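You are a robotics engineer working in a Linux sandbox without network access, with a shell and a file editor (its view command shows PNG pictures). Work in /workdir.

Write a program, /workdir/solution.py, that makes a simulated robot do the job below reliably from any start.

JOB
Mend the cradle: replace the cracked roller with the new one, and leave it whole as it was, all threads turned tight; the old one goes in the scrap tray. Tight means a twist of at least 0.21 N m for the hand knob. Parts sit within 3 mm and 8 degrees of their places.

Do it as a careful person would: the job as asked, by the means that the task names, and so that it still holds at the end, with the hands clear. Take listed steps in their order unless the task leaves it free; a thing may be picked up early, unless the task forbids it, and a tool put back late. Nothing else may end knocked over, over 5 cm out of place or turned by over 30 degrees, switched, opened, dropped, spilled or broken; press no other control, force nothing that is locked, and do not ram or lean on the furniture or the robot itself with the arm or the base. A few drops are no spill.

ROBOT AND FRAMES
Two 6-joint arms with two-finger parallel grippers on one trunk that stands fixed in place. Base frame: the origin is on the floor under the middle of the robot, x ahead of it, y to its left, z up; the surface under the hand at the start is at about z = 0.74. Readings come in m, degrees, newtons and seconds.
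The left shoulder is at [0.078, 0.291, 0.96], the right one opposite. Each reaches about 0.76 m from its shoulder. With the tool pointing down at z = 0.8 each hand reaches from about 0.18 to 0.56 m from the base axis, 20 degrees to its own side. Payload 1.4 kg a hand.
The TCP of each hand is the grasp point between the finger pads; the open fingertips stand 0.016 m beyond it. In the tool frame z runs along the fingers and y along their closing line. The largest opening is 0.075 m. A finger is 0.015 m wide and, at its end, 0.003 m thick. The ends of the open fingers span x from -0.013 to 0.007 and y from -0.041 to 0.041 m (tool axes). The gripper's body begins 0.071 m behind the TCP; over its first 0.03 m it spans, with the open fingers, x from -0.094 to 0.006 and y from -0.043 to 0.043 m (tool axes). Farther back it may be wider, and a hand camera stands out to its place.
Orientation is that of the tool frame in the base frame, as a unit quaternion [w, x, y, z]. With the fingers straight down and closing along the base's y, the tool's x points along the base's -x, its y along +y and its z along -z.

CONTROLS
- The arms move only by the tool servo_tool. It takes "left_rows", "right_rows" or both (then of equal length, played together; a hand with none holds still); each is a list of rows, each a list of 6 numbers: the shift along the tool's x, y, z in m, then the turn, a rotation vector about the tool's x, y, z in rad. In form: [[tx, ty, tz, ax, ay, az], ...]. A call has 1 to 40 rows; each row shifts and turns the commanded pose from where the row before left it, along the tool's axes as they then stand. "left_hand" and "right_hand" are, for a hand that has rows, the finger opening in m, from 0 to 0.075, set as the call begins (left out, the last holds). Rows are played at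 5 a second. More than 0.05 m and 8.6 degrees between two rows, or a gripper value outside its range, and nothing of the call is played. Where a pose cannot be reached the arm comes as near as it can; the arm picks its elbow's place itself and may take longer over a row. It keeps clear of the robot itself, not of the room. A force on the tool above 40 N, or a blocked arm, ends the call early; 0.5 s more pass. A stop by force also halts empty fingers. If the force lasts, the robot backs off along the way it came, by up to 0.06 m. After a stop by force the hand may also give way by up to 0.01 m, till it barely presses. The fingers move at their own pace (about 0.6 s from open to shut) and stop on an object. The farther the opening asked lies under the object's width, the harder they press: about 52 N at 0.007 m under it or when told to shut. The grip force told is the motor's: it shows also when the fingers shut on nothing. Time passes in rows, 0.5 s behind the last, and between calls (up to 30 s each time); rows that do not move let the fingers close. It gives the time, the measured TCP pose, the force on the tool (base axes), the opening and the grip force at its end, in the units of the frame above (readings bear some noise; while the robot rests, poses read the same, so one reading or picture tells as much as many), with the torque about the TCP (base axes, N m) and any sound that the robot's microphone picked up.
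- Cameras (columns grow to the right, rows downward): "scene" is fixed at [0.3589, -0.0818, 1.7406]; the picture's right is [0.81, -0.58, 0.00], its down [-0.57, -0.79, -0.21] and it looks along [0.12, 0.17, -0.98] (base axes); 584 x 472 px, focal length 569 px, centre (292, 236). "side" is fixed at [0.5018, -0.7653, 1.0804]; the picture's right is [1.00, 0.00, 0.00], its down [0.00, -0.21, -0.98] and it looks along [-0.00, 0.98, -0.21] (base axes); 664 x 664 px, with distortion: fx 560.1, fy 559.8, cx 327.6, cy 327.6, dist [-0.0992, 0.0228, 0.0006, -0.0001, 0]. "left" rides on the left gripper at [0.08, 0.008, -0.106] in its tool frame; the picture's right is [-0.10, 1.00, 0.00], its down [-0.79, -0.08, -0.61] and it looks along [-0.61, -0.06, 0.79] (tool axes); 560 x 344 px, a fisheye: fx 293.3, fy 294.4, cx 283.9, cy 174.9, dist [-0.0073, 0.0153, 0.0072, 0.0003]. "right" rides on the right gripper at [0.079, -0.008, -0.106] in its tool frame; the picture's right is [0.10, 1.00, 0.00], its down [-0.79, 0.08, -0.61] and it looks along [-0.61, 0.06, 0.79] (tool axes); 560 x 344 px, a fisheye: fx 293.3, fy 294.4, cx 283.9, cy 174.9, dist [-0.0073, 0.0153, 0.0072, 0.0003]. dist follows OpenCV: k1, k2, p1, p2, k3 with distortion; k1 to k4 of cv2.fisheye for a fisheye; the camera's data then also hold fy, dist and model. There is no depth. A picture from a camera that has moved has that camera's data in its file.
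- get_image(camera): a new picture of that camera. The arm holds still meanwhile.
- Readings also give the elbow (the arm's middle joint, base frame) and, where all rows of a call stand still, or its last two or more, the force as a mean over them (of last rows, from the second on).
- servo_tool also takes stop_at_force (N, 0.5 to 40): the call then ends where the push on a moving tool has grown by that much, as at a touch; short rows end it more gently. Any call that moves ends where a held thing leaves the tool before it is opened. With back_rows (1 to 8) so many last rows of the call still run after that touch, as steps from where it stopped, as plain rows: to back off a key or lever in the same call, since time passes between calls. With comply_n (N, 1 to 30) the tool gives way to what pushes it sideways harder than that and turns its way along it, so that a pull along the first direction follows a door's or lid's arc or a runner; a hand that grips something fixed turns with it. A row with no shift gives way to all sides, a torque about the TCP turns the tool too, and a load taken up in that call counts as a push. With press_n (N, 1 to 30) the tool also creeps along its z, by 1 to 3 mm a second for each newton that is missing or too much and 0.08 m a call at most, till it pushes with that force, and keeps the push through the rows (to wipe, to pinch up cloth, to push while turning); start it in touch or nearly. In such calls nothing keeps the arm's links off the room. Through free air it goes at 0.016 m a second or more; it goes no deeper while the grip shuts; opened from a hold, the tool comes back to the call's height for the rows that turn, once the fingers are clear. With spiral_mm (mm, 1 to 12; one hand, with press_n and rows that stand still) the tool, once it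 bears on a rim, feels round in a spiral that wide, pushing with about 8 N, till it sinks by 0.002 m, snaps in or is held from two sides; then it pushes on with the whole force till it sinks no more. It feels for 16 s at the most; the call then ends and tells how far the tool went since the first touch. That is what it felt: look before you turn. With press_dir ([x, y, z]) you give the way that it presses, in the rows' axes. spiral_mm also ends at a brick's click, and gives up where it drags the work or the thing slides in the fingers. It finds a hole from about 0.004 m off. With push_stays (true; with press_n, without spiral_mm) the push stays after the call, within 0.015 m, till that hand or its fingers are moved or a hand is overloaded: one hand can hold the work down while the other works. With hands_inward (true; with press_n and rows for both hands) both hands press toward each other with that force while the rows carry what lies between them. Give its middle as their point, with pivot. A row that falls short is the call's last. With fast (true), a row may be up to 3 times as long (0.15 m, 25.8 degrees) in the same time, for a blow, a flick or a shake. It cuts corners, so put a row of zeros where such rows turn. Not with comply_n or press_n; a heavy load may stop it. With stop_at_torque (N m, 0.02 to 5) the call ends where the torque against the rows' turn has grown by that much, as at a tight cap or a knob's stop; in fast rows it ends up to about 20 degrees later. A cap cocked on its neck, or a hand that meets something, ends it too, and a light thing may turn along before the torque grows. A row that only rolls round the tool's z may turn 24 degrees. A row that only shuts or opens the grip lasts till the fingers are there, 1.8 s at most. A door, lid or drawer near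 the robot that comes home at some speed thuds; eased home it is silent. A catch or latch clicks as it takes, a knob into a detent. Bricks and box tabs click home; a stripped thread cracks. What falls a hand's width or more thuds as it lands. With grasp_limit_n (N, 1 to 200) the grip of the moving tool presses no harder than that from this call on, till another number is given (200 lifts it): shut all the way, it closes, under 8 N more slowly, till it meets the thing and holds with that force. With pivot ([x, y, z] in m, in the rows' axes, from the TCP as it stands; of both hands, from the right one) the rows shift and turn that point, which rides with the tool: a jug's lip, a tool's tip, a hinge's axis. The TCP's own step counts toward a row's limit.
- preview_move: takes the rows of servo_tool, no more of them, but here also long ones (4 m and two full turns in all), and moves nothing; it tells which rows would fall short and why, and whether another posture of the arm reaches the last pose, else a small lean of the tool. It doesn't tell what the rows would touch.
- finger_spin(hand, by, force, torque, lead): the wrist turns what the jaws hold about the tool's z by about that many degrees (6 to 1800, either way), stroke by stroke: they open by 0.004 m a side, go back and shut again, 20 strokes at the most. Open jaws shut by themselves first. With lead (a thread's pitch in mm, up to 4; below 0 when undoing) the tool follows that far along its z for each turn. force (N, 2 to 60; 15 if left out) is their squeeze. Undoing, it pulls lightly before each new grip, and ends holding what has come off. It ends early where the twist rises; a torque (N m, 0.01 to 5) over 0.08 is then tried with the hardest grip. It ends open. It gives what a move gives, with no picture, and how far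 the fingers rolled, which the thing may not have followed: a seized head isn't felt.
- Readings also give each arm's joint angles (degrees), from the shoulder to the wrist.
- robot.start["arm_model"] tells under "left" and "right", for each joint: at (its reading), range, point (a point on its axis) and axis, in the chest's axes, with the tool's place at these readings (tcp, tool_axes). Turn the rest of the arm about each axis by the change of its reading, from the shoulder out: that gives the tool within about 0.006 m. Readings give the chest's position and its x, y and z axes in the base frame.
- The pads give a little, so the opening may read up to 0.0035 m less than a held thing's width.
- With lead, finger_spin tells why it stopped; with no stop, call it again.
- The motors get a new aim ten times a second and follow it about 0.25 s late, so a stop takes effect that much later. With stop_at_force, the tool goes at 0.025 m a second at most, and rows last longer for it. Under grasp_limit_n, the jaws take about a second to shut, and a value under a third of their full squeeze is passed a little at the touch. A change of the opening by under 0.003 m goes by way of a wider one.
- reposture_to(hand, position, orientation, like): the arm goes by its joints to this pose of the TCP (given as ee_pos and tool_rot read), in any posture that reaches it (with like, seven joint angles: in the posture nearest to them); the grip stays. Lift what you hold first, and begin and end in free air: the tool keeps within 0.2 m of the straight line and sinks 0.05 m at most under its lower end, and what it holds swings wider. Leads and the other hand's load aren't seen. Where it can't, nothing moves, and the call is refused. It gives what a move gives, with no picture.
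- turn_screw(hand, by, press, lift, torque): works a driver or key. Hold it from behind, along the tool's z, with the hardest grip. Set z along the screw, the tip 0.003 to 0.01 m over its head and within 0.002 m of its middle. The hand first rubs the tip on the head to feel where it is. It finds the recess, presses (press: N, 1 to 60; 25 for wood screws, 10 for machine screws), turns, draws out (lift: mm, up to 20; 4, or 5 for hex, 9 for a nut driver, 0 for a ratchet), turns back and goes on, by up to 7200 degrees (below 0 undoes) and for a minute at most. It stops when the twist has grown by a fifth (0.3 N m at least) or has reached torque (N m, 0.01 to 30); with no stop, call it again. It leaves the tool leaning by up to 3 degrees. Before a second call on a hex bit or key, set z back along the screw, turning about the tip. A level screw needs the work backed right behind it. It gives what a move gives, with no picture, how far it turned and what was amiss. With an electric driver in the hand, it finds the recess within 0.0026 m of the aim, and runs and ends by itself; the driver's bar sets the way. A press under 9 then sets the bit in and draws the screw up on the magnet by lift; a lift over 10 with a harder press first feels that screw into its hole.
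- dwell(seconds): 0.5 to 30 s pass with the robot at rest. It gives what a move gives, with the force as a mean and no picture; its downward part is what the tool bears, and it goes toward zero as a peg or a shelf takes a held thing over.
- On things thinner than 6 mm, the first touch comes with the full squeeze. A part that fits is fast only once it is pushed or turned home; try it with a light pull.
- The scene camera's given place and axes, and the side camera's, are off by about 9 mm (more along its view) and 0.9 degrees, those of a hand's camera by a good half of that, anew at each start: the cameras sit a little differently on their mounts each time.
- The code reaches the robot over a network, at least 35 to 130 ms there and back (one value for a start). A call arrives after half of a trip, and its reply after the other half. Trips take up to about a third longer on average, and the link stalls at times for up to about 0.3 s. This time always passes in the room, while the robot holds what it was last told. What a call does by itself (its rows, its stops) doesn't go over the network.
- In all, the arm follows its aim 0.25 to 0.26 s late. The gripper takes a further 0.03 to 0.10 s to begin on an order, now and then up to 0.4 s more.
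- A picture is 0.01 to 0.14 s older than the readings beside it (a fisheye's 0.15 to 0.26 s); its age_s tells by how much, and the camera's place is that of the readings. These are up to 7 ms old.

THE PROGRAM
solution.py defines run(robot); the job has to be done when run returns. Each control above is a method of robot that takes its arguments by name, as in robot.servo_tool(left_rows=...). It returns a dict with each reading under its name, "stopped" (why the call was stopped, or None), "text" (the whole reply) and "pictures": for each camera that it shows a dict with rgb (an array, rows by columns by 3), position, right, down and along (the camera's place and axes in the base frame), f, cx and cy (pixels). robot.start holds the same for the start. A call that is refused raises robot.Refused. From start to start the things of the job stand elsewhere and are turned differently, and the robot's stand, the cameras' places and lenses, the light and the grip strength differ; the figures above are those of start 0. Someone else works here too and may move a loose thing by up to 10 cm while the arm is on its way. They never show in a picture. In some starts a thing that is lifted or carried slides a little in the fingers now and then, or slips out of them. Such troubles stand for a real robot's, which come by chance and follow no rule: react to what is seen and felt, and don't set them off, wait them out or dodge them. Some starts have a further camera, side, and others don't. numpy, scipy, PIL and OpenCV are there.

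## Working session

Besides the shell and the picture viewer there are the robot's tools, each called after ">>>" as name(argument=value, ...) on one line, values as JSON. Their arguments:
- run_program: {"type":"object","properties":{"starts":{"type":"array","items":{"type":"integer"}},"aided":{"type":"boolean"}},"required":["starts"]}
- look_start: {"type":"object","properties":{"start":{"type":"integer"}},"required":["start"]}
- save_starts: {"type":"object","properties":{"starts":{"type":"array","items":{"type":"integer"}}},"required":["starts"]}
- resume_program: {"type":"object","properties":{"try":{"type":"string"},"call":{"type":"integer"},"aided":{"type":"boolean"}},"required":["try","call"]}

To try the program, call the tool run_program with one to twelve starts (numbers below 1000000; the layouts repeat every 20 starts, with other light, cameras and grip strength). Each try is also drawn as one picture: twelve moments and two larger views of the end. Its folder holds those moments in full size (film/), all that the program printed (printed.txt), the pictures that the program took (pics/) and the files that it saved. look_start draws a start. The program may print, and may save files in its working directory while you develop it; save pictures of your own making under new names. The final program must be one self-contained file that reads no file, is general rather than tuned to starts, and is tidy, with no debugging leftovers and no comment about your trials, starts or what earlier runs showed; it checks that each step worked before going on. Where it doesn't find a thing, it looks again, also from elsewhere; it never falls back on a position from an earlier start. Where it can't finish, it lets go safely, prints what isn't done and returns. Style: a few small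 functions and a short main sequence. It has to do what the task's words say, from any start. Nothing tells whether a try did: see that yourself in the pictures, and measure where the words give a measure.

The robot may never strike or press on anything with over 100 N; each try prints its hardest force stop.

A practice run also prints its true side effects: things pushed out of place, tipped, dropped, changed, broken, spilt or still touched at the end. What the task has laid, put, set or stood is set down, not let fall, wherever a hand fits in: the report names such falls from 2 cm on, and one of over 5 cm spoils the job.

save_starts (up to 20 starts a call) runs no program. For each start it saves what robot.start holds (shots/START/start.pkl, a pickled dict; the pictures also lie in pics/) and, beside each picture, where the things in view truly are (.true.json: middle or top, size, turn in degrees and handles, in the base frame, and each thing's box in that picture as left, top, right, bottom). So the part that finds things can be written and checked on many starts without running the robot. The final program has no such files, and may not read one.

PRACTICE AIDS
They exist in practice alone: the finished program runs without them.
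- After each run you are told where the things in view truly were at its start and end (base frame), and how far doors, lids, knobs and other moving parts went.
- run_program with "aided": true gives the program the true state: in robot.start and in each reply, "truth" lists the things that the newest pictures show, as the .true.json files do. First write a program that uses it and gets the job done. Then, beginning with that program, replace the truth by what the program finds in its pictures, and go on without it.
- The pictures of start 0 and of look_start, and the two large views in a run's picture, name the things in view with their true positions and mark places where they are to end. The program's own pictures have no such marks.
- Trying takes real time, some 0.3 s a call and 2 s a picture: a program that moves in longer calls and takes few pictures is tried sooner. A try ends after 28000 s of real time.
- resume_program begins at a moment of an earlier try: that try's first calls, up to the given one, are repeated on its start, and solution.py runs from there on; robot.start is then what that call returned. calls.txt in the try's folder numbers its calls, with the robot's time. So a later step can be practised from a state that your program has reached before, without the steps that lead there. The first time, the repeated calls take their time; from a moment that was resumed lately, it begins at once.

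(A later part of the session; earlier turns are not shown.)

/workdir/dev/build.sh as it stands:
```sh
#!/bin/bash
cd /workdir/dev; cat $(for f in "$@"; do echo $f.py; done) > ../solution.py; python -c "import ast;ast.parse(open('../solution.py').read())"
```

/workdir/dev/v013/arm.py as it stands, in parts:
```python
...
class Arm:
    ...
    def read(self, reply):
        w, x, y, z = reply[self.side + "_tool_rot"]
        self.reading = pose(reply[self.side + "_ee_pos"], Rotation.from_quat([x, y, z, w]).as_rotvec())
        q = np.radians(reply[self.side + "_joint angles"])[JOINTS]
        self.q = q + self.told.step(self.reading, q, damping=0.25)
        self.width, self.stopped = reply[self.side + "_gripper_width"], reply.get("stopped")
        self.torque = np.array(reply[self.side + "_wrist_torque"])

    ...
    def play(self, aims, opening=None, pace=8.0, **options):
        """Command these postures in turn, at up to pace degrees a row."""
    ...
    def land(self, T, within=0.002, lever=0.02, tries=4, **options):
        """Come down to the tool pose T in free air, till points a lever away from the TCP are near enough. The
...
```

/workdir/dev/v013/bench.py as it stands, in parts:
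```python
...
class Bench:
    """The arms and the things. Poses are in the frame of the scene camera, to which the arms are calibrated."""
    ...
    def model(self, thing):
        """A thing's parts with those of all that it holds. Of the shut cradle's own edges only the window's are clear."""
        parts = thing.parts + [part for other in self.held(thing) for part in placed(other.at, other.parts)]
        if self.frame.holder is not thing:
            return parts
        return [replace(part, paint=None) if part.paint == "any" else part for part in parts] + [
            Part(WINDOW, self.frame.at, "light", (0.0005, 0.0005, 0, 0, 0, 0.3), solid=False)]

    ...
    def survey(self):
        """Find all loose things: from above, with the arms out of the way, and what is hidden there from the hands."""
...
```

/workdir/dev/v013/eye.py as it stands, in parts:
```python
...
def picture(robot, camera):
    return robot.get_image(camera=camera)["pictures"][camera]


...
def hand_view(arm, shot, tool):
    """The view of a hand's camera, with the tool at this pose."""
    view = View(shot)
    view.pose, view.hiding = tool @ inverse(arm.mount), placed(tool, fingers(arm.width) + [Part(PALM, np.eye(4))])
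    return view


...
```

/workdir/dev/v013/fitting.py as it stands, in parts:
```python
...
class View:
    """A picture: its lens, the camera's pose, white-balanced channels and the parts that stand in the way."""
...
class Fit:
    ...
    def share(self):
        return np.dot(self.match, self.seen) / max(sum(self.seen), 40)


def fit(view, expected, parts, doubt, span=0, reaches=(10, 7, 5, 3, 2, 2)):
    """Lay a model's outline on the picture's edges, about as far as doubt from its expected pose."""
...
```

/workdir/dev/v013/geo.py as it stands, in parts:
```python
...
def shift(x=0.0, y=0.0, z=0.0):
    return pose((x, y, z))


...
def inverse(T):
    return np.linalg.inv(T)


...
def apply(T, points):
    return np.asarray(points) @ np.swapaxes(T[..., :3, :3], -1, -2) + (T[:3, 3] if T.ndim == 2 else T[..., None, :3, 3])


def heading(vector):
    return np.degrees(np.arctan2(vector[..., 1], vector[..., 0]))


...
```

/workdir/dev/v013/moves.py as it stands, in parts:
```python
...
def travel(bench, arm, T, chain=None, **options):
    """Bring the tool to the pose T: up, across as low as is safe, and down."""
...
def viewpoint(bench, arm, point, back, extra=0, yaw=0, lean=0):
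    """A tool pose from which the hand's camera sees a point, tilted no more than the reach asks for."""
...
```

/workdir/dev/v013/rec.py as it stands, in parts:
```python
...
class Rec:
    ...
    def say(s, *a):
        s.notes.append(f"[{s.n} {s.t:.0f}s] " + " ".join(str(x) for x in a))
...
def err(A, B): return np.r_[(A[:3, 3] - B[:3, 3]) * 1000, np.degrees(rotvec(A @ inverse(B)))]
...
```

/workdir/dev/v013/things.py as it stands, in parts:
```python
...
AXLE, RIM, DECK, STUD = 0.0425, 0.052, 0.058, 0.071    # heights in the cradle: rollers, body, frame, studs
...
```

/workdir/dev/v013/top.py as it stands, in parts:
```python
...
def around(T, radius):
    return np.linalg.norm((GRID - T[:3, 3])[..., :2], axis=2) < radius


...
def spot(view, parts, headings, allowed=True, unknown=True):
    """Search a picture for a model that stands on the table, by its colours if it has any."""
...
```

View /workdir/start0/pics/000_side.png

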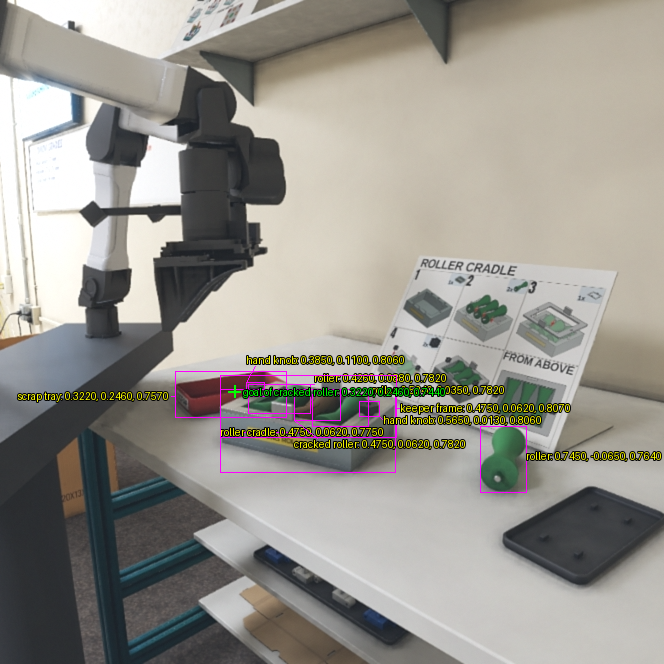

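```bash
cd /workdir/dev; cat > ex11.py <<'E'
def job(robot):
    bench = Bench(robot); bench.survey(); arm = bench.arms[0]; cradle = bench.cradle.at; model = bench.model(bench.cradle)
    def snap(tag):
        shot = picture(robot, "left"); v = View(shot); tool = v.pose @ arm.mount; view = hand_view(arm, shot, tool)
        f = fit(view, spot(view, model, heading(cradle[:, 0]) + np.arange(-8, 9, 4), around(cradle, 0.09))[0][1], model, (0.02, 0.02, 0.02, 5, 5, 5), span=45)
        say(tag, "%.2f" % f.share(), "read", tool[:3, 3] * 1000, "true-read", err(cradle @ inverse(f.pose) @ tool, tool), shot["age_s"])
    def dwell(s):
        arm.read(robot.dwell(seconds=s)); say("   dwell", arm.reading[:3, 3] * 1000, np.degrees(arm.q - arm.aim))
    Ts = [viewpoint(bench, arm, apply(cradle, [x, 0, DECK]), *way) for x, *way in ((0, 0.13, 5, 0, 0), (0, 0.1, 0, 0, -15), (0.06, 0.11, 0, 45, 0))]
    for T in Ts: travel(bench, arm, T)
    say("   end", arm.reading[:3, 3] * 1000, np.degrees(arm.q - arm.aim), np.degrees(arm.q))
    for k in range(7): snap("a")
    for k in range(5): dwell(0.5); snap("b")
    dwell(3); snap("c"); snap("c")
    travel(bench, arm, Ts[1]); travel(bench, arm, shift(z=0.01) @ Ts[2]); arm.land(Ts[2], tries=1)
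    say("   end", arm.reading[:3, 3] * 1000, np.degrees(arm.q - arm.aim))
    for k in range(3): snap("d")
    for k in range(3): dwell(0.5); snap("e")
    travel(bench, arm, Ts[1]); travel(bench, arm, Ts[2]); arm.play([arm.aim] * 6)
    say("   end", arm.reading[:3, 3] * 1000, np.degrees(arm.q - arm.aim))
    for k in range(2): snap("f")
    for k in range(2): dwell(0.5); snap("g")
E
./build.sh head geo chain arm shapes fitting things top eye bench plans moves knobs ex11 rec
```

```text
(no output)
```

>>> run_program(starts=[2], aided=true)

```text
start 2: the program ran to its end; ended at 69 s after 47 calls; force stops 0; side effects: none; picture: runs/015_start2/film.png
truly, at the start (base frame, m): roller cradle middle [0.443, -0.042, 0.775], turned -1.0 degrees; roller middle [0.387, -0.041, 0.782], turned -1.0 degrees; roller middle [0.742, -0.207, 0.767], turned -145.0 degrees; roller middle [0.499, -0.043, 0.782], turned -1.0 degrees; keeper frame middle [0.443, -0.042, 0.807], turned -1.0 degrees; hand knob middle [0.341, -0.04, 0.806], turned -1.0 degrees; hand knob middle [0.545, -0.044, 0.806], turned -1.0 degrees; cracked roller middle [0.443, -0.042, 0.782], turned -1.0 degrees; turn scrap top [0.301, 0.195, 0.744], turned -51.0 degrees; scrap tray middle [0.301, 0.195, 0.757], turned -51.0 degrees; roller leaflet middle [0.674, 0.199, 0.873], turned -34.0 degrees
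truly, at the end (base frame, m): roller cradle middle [0.443, -0.042, 0.775], turned -1.0 degrees; roller middle [0.387, -0.041, 0.782], turned -1.0 degrees; roller middle [0.742, -0.207, 0.767], turned -145.0 degrees; roller middle [0.499, -0.043, 0.782], turned -1.0 degrees; keeper frame middle [0.443, -0.042, 0.807], turned -1.0 degrees; hand knob middle [0.341, -0.04, 0.806], turned -1.0 degrees; hand knob middle [0.545, -0.044, 0.806], turned -1.0 degrees; cracked roller middle [0.443, -0.042, 0.782], turned -1.0 degrees; turn scrap top [0.301, 0.195, 0.744], turned -51.0 degrees; roller leaflet middle [0.674, 0.199, 0.873], turned -34.0 degrees; scrap tray middle [0.301, 0.195, 0.757], turned -51.0 degrees; spares tray middle [0.711, -0.287, 0.746], turned -60.0 degrees
```

```bash
cd /workdir/dev; grep -v -E "find|travel|^left_|^right_|^chest" ../runs/015_start2/notes.txt | cut -c1-170
```

```text
[6 25s]    end [476.2 -20.1 924.4] [-0.28 -0.25 -1.18  1.17 -1.    0.61] [ 41.13  54.93  37.13  70.42  91.1  -42.09]
[7 25s] a 0.32 read [476.81 -21.04 926.46] true-read [-34.04  30.94  -2.75  -3.34   4.98  -2.37] 0.237
[8 25s] a 0.94 read [479.08 -22.82 925.43] true-read [-29.19  15.02 -22.14  -0.92   1.54  -1.15] 0.219
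[9 25s] a 0.91 read [475.79 -19.41 918.6 ] true-read [-20.15   7.02  -5.51  -3.01  -0.96  -1.12] 0.244
[10 25s] a 0.93 read [477.17 -20.53 920.62] true-read [-13.75   1.45   6.5   -4.37  -2.5   -1.19] 0.229
[11 25s] a 0.91 read [477.18 -20.55 920.64] true-read [-13.75   1.34   6.51  -4.35  -2.5   -1.2 ] 0.237
[12 25s] a 0.92 read [477.18 -20.66 920.65] true-read [-13.85   1.46   6.55  -4.39  -2.54  -1.18] 0.222
[13 25s] a 0.94 read [477.29 -20.66 920.66] true-read [-13.79   1.3    6.57  -4.36  -2.49  -1.22] 0.233
[14 30s]    dwell [477.  -20.6 920.8] [-0.22 -0.97  1.09 -0.74 -0.82  0.59]
[15 30s] b 0.93 read [477.3  -20.89 920.8 ] true-read [-13.72   1.29   6.56  -4.32  -2.49  -1.23] 0.241
[16 32s]    dwell [477.1 -20.8 920.9] [-0.21 -0.95  1.01 -0.75 -0.78  0.59]
[17 32s] b 0.93 read [477.31 -21.01 920.92] true-read [-13.86   1.4    6.56  -4.38  -2.54  -1.2 ] 0.248
[18 34s]    dwell [477.1 -20.9 921. ] [-0.21 -0.92  0.97 -0.75 -0.82  0.59]
[19 34s] b 0.94 read [477.32 -21.13 920.95] true-read [-13.53   1.27   6.6   -4.34  -2.45  -1.22] 0.242
[20 35s]    dwell [477.1 -21.1 921.1] [-0.2  -0.89  0.9  -0.73 -0.83  0.6 ]
[21 35s] b 0.93 read [477.2  -21.35 921.27] true-read [-13.53   1.21   6.37  -4.31  -2.52  -1.22] 0.229
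[22 37s]    dwell [477.3 -21.1 921. ] [-0.21 -0.88  0.89 -0.74 -0.83  0.59]
[23 37s] b 0.93 read [477.21 -21.47 921.29] true-read [-13.44   1.23   6.47  -4.32  -2.51  -1.22] 0.247
[24 41s]    dwell [477.4 -21.4 921.2] [-0.19 -0.86  0.81 -0.75 -0.79  0.6 ]
[25 41s] c 0.93 read [477.33 -21.71 921.44] true-read [-13.34   1.23   6.44  -4.35  -2.46  -1.26] 0.237
[26 41s] c 0.93 read [477.33 -21.81 921.55] true-read [-13.51   1.31   6.4   -4.36  -2.52  -1.22] 0.225
[29 50s]       land [ -6.2    5.39 -13.86   1.84   1.8    0.22] q3 39
[29 50s]    end [468.5 -12.3 889.5] [-0.33 -1.46  0.97  1.32 -0.78 -0.78]
[30 50s] d 0.93 read [468.37 -12.45 889.5 ] true-read [-13.31   1.54   4.28  -4.49  -2.35  -1.15] 0.225
[31 50s] d 0.93 read [468.4  -12.45 889.52] true-read [-13.18   1.48   4.35  -4.47  -2.37  -1.12] 0.234
[32 50s] d 0.93 read [468.42 -12.56 889.53] true-read [-13.11   1.51   4.39  -4.46  -2.35  -1.13] 0.235
[33 53s]    dwell [468.7 -12.7 889.6] [-0.33 -1.39  0.85  1.3  -0.78 -0.74]
[34 53s] e 0.92 read [468.44 -12.8  889.57] true-read [-13.18   1.4    4.39  -4.46  -2.39  -1.12] 0.242
[35 55s]    dwell [468.5 -12.9 889.7] [-0.3  -1.38  0.8   1.28 -0.78 -0.67]
[36 55s] e 0.92 read [468.48 -13.04 889.61] true-read [-13.21   1.47   4.41  -4.48  -2.42  -1.1 ] 0.23
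[37 57s]    dwell [468.6 -13.1 889.8] [-0.29 -1.38  0.79  1.27 -0.78 -0.67]
[38 57s] e 0.94 read [468.62 -13.48 889.67] true-read [-13.23   1.64   4.39  -4.46  -2.38  -1.11] 0.237
[41 65s]    end [473.1 -15.2 923.1] [-0.35 -0.62  1.5   1.43 -0.73  0.64]
[42 65s] f 0.93 read [473.17 -15.52 923.51] true-read [-13.63   1.58   5.68  -4.29  -2.43  -1.17] 0.238
[43 65s] f 0.93 read [473.18 -15.64 923.54] true-read [-13.69   1.6    5.74  -4.29  -2.45  -1.17] 0.226
[44 68s]    dwell [473.2 -15.5 923.4] [-0.35 -0.65  1.48  1.4  -0.77  0.65]
[45 68s] g 0.93 read [473.21 -15.89 923.8 ] true-read [-13.69   1.57   5.66  -4.28  -2.47  -1.16] 0.24
[46 69s]    dwell [473.2 -15.7 923.6] [-0.33 -0.63  1.39  1.41 -0.73  0.65]
[47 69s] g 0.94 read [473.35 -16.14 923.96] true-read [-13.69   1.69   5.74  -4.33  -2.45  -1.16] 0.234
```

```bash
cd /workdir/dev && ls && cat mk.sh build.sh && wc -l head.py geo.py chain.py arm.py shapes.py fitting.py things.py top.py eye.py bench.py plans.py moves.py knobs.py job.py rec.py && cat head.py geo.py chain.py arm.py
```

```text
arm.py
bench.py
build.sh
bundle.py
chain.py
dry.py
dv.py
err.pkl
ex1.py
ex10.py
ex11.py
ex2.py
ex3.py
ex4.py
ex5.py
ex6.py
ex7.py
ex8.py
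ex9.py
exl.py
exlib.py
eye.py
f1.py
fake.py
fing.py
fitting.py
fr.pkl
fr.py
fr2.py
geo.py
head.py
hz.py
ih.py
ik.py
job.py
k1.py
kin.py
knobs.py
l1.py
m1.py
m2.py
mk.sh
mont.py
moves.py
ov.py
parked.pkl
plan.py
plans.py
r1.py
reach.py
reach2.py
rec.py
res.py
rp.py
s1.py
scenes.pkl
shapes.py
t1.py
t10.py
t11.py
t12.py
t13.py
t14.py
t15.py
t16.py
t17.py
t18.py
t2.py
t3.py
t4.py
t5.py
t6.py
t7.py
t8.py
t9.py
things.py
top.py
u1.py
u10.py
u2.py
u3.py
u4.py
u5.py
u6.py
u7.py
u8.py
u9.py
v0.py
v012
v013
v1.py
z1.py
./build.sh head geo chain arm shapes fitting things top eye bench plans moves knobs job rec
#!/bin/bash
cd /workdir/dev; cat $(for f in "$@"; do echo $f.py; done) > ../solution.py; python -c "import ast;ast.parse(open('../solution.py').read())"
    9 head.py
   48 geo.py
   61 chain.py
  138 arm.py
  119 shapes.py
  160 fitting.py
  106 things.py
   90 top.py
   67 eye.py
  104 bench.py
   86 plans.py
  232 moves.py
   98 knobs.py
  100 job.py
   66 rec.py
 1484 total
from dataclasses import dataclass, field, replace
from itertools import accumulate, product

import cv2
import numpy as np
from scipy import ndimage, optimize
from scipy.spatial.transform import Rotation

UP = np.array([0.0, 0.0, 1.0])

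# ------------------------------------------------------------------ poses

def pose(xyz=(0, 0, 0), turn=(0, 0, 0)):
    """4x4 pose from a place and a rotation vector."""
    T = np.eye(4)
    T[:3, :3] = cv2.Rodrigues(np.array(turn, float))[0]
    T[:3, 3] = xyz
    return T


def shift(x=0.0, y=0.0, z=0.0):
    return pose((x, y, z))


def yawed(degrees):
    return pose(turn=(0, 0, np.radians(degrees)))


def pointing(towards, tilt=0.0, lean=0.0):
    """A tool that points down, tilted about its closing line towards a heading and leant sideways (degrees)."""
    return yawed(towards) @ pose(turn=np.radians([lean, -tilt, 0])) @ np.diag([-1.0, 1, -1, 1])


def inverse(T):
    return np.linalg.inv(T)


def rotvec(T):
    return Rotation.from_matrix(T[..., :3, :3].reshape(-1, 3, 3)).as_rotvec().reshape(T.shape[:-2] + (3,))


def apply(T, points):
    return np.asarray(points) @ np.swapaxes(T[..., :3, :3], -1, -2) + (T[:3, 3] if T.ndim == 2 else T[..., None, :3, 3])


def heading(vector):
    return np.degrees(np.arctan2(vector[..., 1], vector[..., 0]))


def unit(v):
    return v / np.maximum(np.linalg.norm(v, axis=-1, keepdims=True), 1e-12)


def upright(T, z):
    """T stood level at the height z."""
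    return shift(*T[:2, 3], z) @ yawed(heading(T[:, 1]) - 90)


# ------------------------------------------------------------------ kinematics

JOINTS = [0, 1, 3, 4, 5, 6]


class Chain:
    """An arm's kinematics, for one posture or many at once."""

    def __init__(self, start, side):
        model, chest = start["arm_model"][side], np.array(start["chest position"])
        self.rest, self.limits = np.radians(model["at"])[JOINTS], np.radians(model["range"])[JOINTS].T + [[0.07], [-0.07]]
        self.limits[0, 2] = np.radians(23)     # short of the straight elbow
        self.axes, self.points = unit(np.array(model["axis"])[JOINTS]), np.array(model["point"])[JOINTS] + chest
        self.base, self.tool = np.eye(4), pose(model["tcp"] + chest, rotvec(np.array(model["tool_axes"]).T))
        self.twists = np.zeros((6, 4, 4))
        self.twists[:, :3, :3] = np.cross(np.eye(3), self.axes[:, None])
        self.twists[:, :3, 3] = np.cross(self.points, self.axes)

    def links(self, q):
        """The motion of each link from where it is in the model's posture."""
        angle = (q - self.rest)[..., None, None]
        turns = np.eye(4) + np.sin(angle) * self.twists + (1 - np.cos(angle)) * (self.twists @ self.twists)
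        return np.stack(list(accumulate(np.moveaxis(turns, -3, 0), np.matmul, initial=self.base))[1:], axis=-3)

    def forward(self, q):
        return self.links(q)[..., 5, :, :] @ self.tool

    def azimuth(self, T):
        return heading(T[..., :3, 3] - self.points[0])

    def linearise(self, T, q):
        """What the tool is short of the pose T, as a shift and a turn, and each joint's effect on the tool."""
        links = self.links(q)
        now = links[..., 5, :, :] @ self.tool
        axes, points = (np.einsum("...jab,jb->...ja", links[..., :3, :3], v) for v in (self.axes, self.points))
        rates = np.concatenate([np.cross(axes, now[..., None, :3, 3] - points - links[..., :3, 3]), axes], axis=-1)
        return np.concatenate([(T - now)[..., :3, 3], rotvec(T @ inverse(now))], axis=-1), rates

    def step(self, T, q, damping):
        """The small change of the posture q that brings the tool nearer to the pose T."""
        miss, rates = (x * np.repeat([1, 0.2], 3) for x in self.linearise(T, q))
        return np.linalg.solve(rates @ rates.T + damping ** 2 * np.eye(6), rates @ miss)

    def solve(self, T, q=None, beyond=0.0):
        """The postures that come nearest to the tool poses T, and whether they reach them. Out of reach, the
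        orientation gives way first."""
        if q is None:
            q = np.radians([0, 40, 80, 50, 90, 0] + np.multiply.outer(self.azimuth(T), np.eye(6)[0] * self.axes[0, 2]))
        low, high = self.limits + [[-beyond], [beyond]]
        weight = np.repeat([1, 0.05], 3)
        for _ in range(14):
            miss, rates = (x * weight for x in self.linearise(T, q))
            if abs(miss).max() < 1e-6:
                break
            for _ in range(2):
                step = np.linalg.solve(rates @ np.swapaxes(rates, -1, -2) + 2e-6 * np.eye(6), rates @ miss[..., None])[..., 0]
                rates = rates * ~((q <= low) & (step < 0) | (q >= high) & (step > 0))[..., None]
            q = np.clip(q + step / np.maximum(1, abs(step).max(-1, keepdims=True) / 0.5), low, high)
        return q, abs(miss).max(-1) < 2e-4


# ------------------------------------------------------------------ moving a soft arm

BACKLASH = np.radians([0.22, 0.11, 0.06, 0.14, 0.15, 0.08])  # how far a moving joint trails its own reading
OPEN = 0.075


class Trouble(Exception):
    """A step did not go as it should."""


class Arm:
    """An arm whose joints trail their command and read a few degrees off. `told` is the arm as it reads and
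    `true` the arm as its camera shows it to be; `aim` is the commanded posture and `q` the one that is read."""

    def __init__(self, robot, side):
        self.robot, self.side = robot, side
        self.told, self.true = Chain(robot.start, side), Chain(robot.start, side)
        self.read(robot.start)
        self.aim, self.offset, self.unladen = self.q, np.zeros(6), np.zeros(6)
        self.opening, self.parked = OPEN, False
        self.mount = inverse(View(robot.start["pictures"][side]).pose) @ self.reading

    def read(self, reply):
        w, x, y, z = reply[self.side + "_tool_rot"]
        self.reading = pose(reply[self.side + "_ee_pos"], Rotation.from_quat([x, y, z, w]).as_rotvec())
        q = np.radians(reply[self.side + "_joint angles"])[JOINTS]
        self.q = q + self.told.step(self.reading, q, damping=0.25)
        self.width, self.stopped = reply[self.side + "_gripper_width"], reply.get("stopped")
        self.torque = np.array(reply[self.side + "_wrist_torque"])

    @property
    def lead(self):
        """How far each joint's command has to be ahead to move it; the shoulder's grows with its load."""
        reach = np.linalg.norm((apply(self.reading, [-0.04, 0, -0.13]) - self.told.points[0])[:2])
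        return np.radians([0.4, 0.4 + 2.9 * reach, 1.1, 1.3, 1.05, 1.0])

    @property
    def slack(self):
        return np.clip(self.aim - self.offset - self.q, -self.lead, self.lead)

    @property
    def posture(self):
        return self.q - BACKLASH * self.slack / self.lead

    @property
    def pose(self):
        return self.true.forward(self.posture)

    def rows(self, before, after, pace):
        for count in range(1, 400):
            poses = self.told.forward(np.linspace(before, after, count + 1))
            steps = inverse(poses[:-1]) @ poses[1:]
            rows = np.c_[steps[:, :3, 3], rotvec(steps)]
            if (np.linalg.norm(rows.reshape(-1, 2, 3), axis=2) < [0.04, np.radians(pace)]).all():
                return rows.round(7).tolist()

    def play(self, aims, opening=None, pace=8.0, **options):
        """Command these postures in turn, at up to pace degrees a row."""
        rows = [row for before, aim in zip([self.aim, *aims], aims) for row in self.rows(before, aim, pace)]
        if opening is not None:
            self.opening = options[self.side + "_hand"] = opening
        if pace > 8.5:
            options["fast"] = True
        self.aim, self.parked = aims[-1], False
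        for first in range(0, len(rows), 40):
            self.read(self.robot.servo_tool(**{self.side + "_rows": rows[first:first + 40]}, **options))
            if self.stopped:
                self.aim = self.q
                if "stop_at_torque" not in options:
                    raise Trouble(f"the {self.side} arm {self.stopped}")
                return

    def follow(self, postures, **options):
        """Go through these postures with each joint's command ahead by its friction."""
        lead, slack, aims = self.lead, self.slack, [self.aim] * ("opening" in options)
        for index, (before, after) in enumerate(zip([self.posture, *postures], postures)):
            slack = np.clip(slack + 30 * (after - before), -lead, lead)
            aims += [posture + self.offset + slack * (1 + BACKLASH / lead) for posture in (before, after)[index > 0:]]
        self.play(aims, **options)

    def postures(self, poses, near=None):
        """The postures for a path of tool poses, each next to the one before."""
        return list(accumulate(poses, lambda q, T: self.true.solve(T, q, beyond=0.03)[0],
                               initial=self.q if near is None else near))[1:]

    def line(self, T, step=0.012):
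        """The postures on a straight line to the tool pose T."""
        start = self.pose
        way, turn = T[:3, 3] - start[:3, 3], rotvec(inverse(start) @ T)
        count = int(max(np.linalg.norm(way) / step, np.linalg.norm(turn) / 0.1)) + 1
        return self.postures([shift(*way * s) @ start @ pose(turn=turn * s) for s in np.arange(1, count + 1) / count])

    def dip(self, q, depth, turns=(0, 0, 0)):
        """The change of the posture q that takes the TCP straight down while joints 1, 3 and 6 turn as given."""
        rates, change = self.true.linearise(np.eye(4), q)[1][:, :3], np.zeros(6)
        change[[0, 2, 5]] = np.radians(turns)
        rest = rates[[1, 3, 4]]
        change[[1, 3, 4]] = np.linalg.solve(rest @ rest.T + 2e-4 * np.eye(3), rest @ (-depth * UP - change @ rates))
        return change

    def land(self, T, within=0.002, lever=0.02, tries=4, **options):
        """Come down to the tool pose T in free air, till points a lever away from the TCP are near enough. The
        joints always come in the same way, so what friction then leaves over is the same each time, and is learnt."""
        via = self.line(shift(z=0.006) @ T)
        goal = self.postures([T], via[-1])[0]
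        run_up = self.dip(goal, 0.006, (0.4, 0.4, 1.0))
        for _ in range(tries):
            self.follow([*via[:-1], *(goal - run_up * rest for rest in (1, 1, 0.5, 0.15, 0, 0))], **options)
            self.offset = np.clip(self.offset + 0.6 * self.true.step(T, self.posture, damping=0.02), -0.07, 0.07)
            if self.opening:
                self.unladen = self.offset
            miss = self.true.linearise(T, self.posture)[0] * [1, 1, 0.5, lever / 2, lever / 2, lever]
            say("      land", err(self.pose, T), "q3 %.0f" % np.degrees(self.q[2]))  #D
            if np.linalg.norm(miss) < within:
                return
            via, options = [], {}

    def settle(self, depth):
        """Go on down, by depth at most, till something bears the hand."""
        for _ in range(int(np.ceil(depth / 0.006))):
            before, step = self.pose[2, 3], self.dip(self.q, 0.003)
            self.play([self.aim + step, self.aim + 2 * step])
            say("      sink %.1f" % ((before - self.pose[2, 3]) * 1000))  #D
            if before - self.pose[2, 3] < 0.002:
                return

    def rise(self, height, step=0.006):
        self.follow(self.line(shift(z=height) @ self.pose, step))

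    def grip(self, opening):
        self.play([self.aim] * 2, opening)

    def release(self, opening):
        """Stop pushing on, or bearing, what the fingers hold, and open them."""
        slack, self.offset = self.slack, self.unladen
        self.play([self.q + self.offset + 0.5 * slack])
        self.grip(opening)
```

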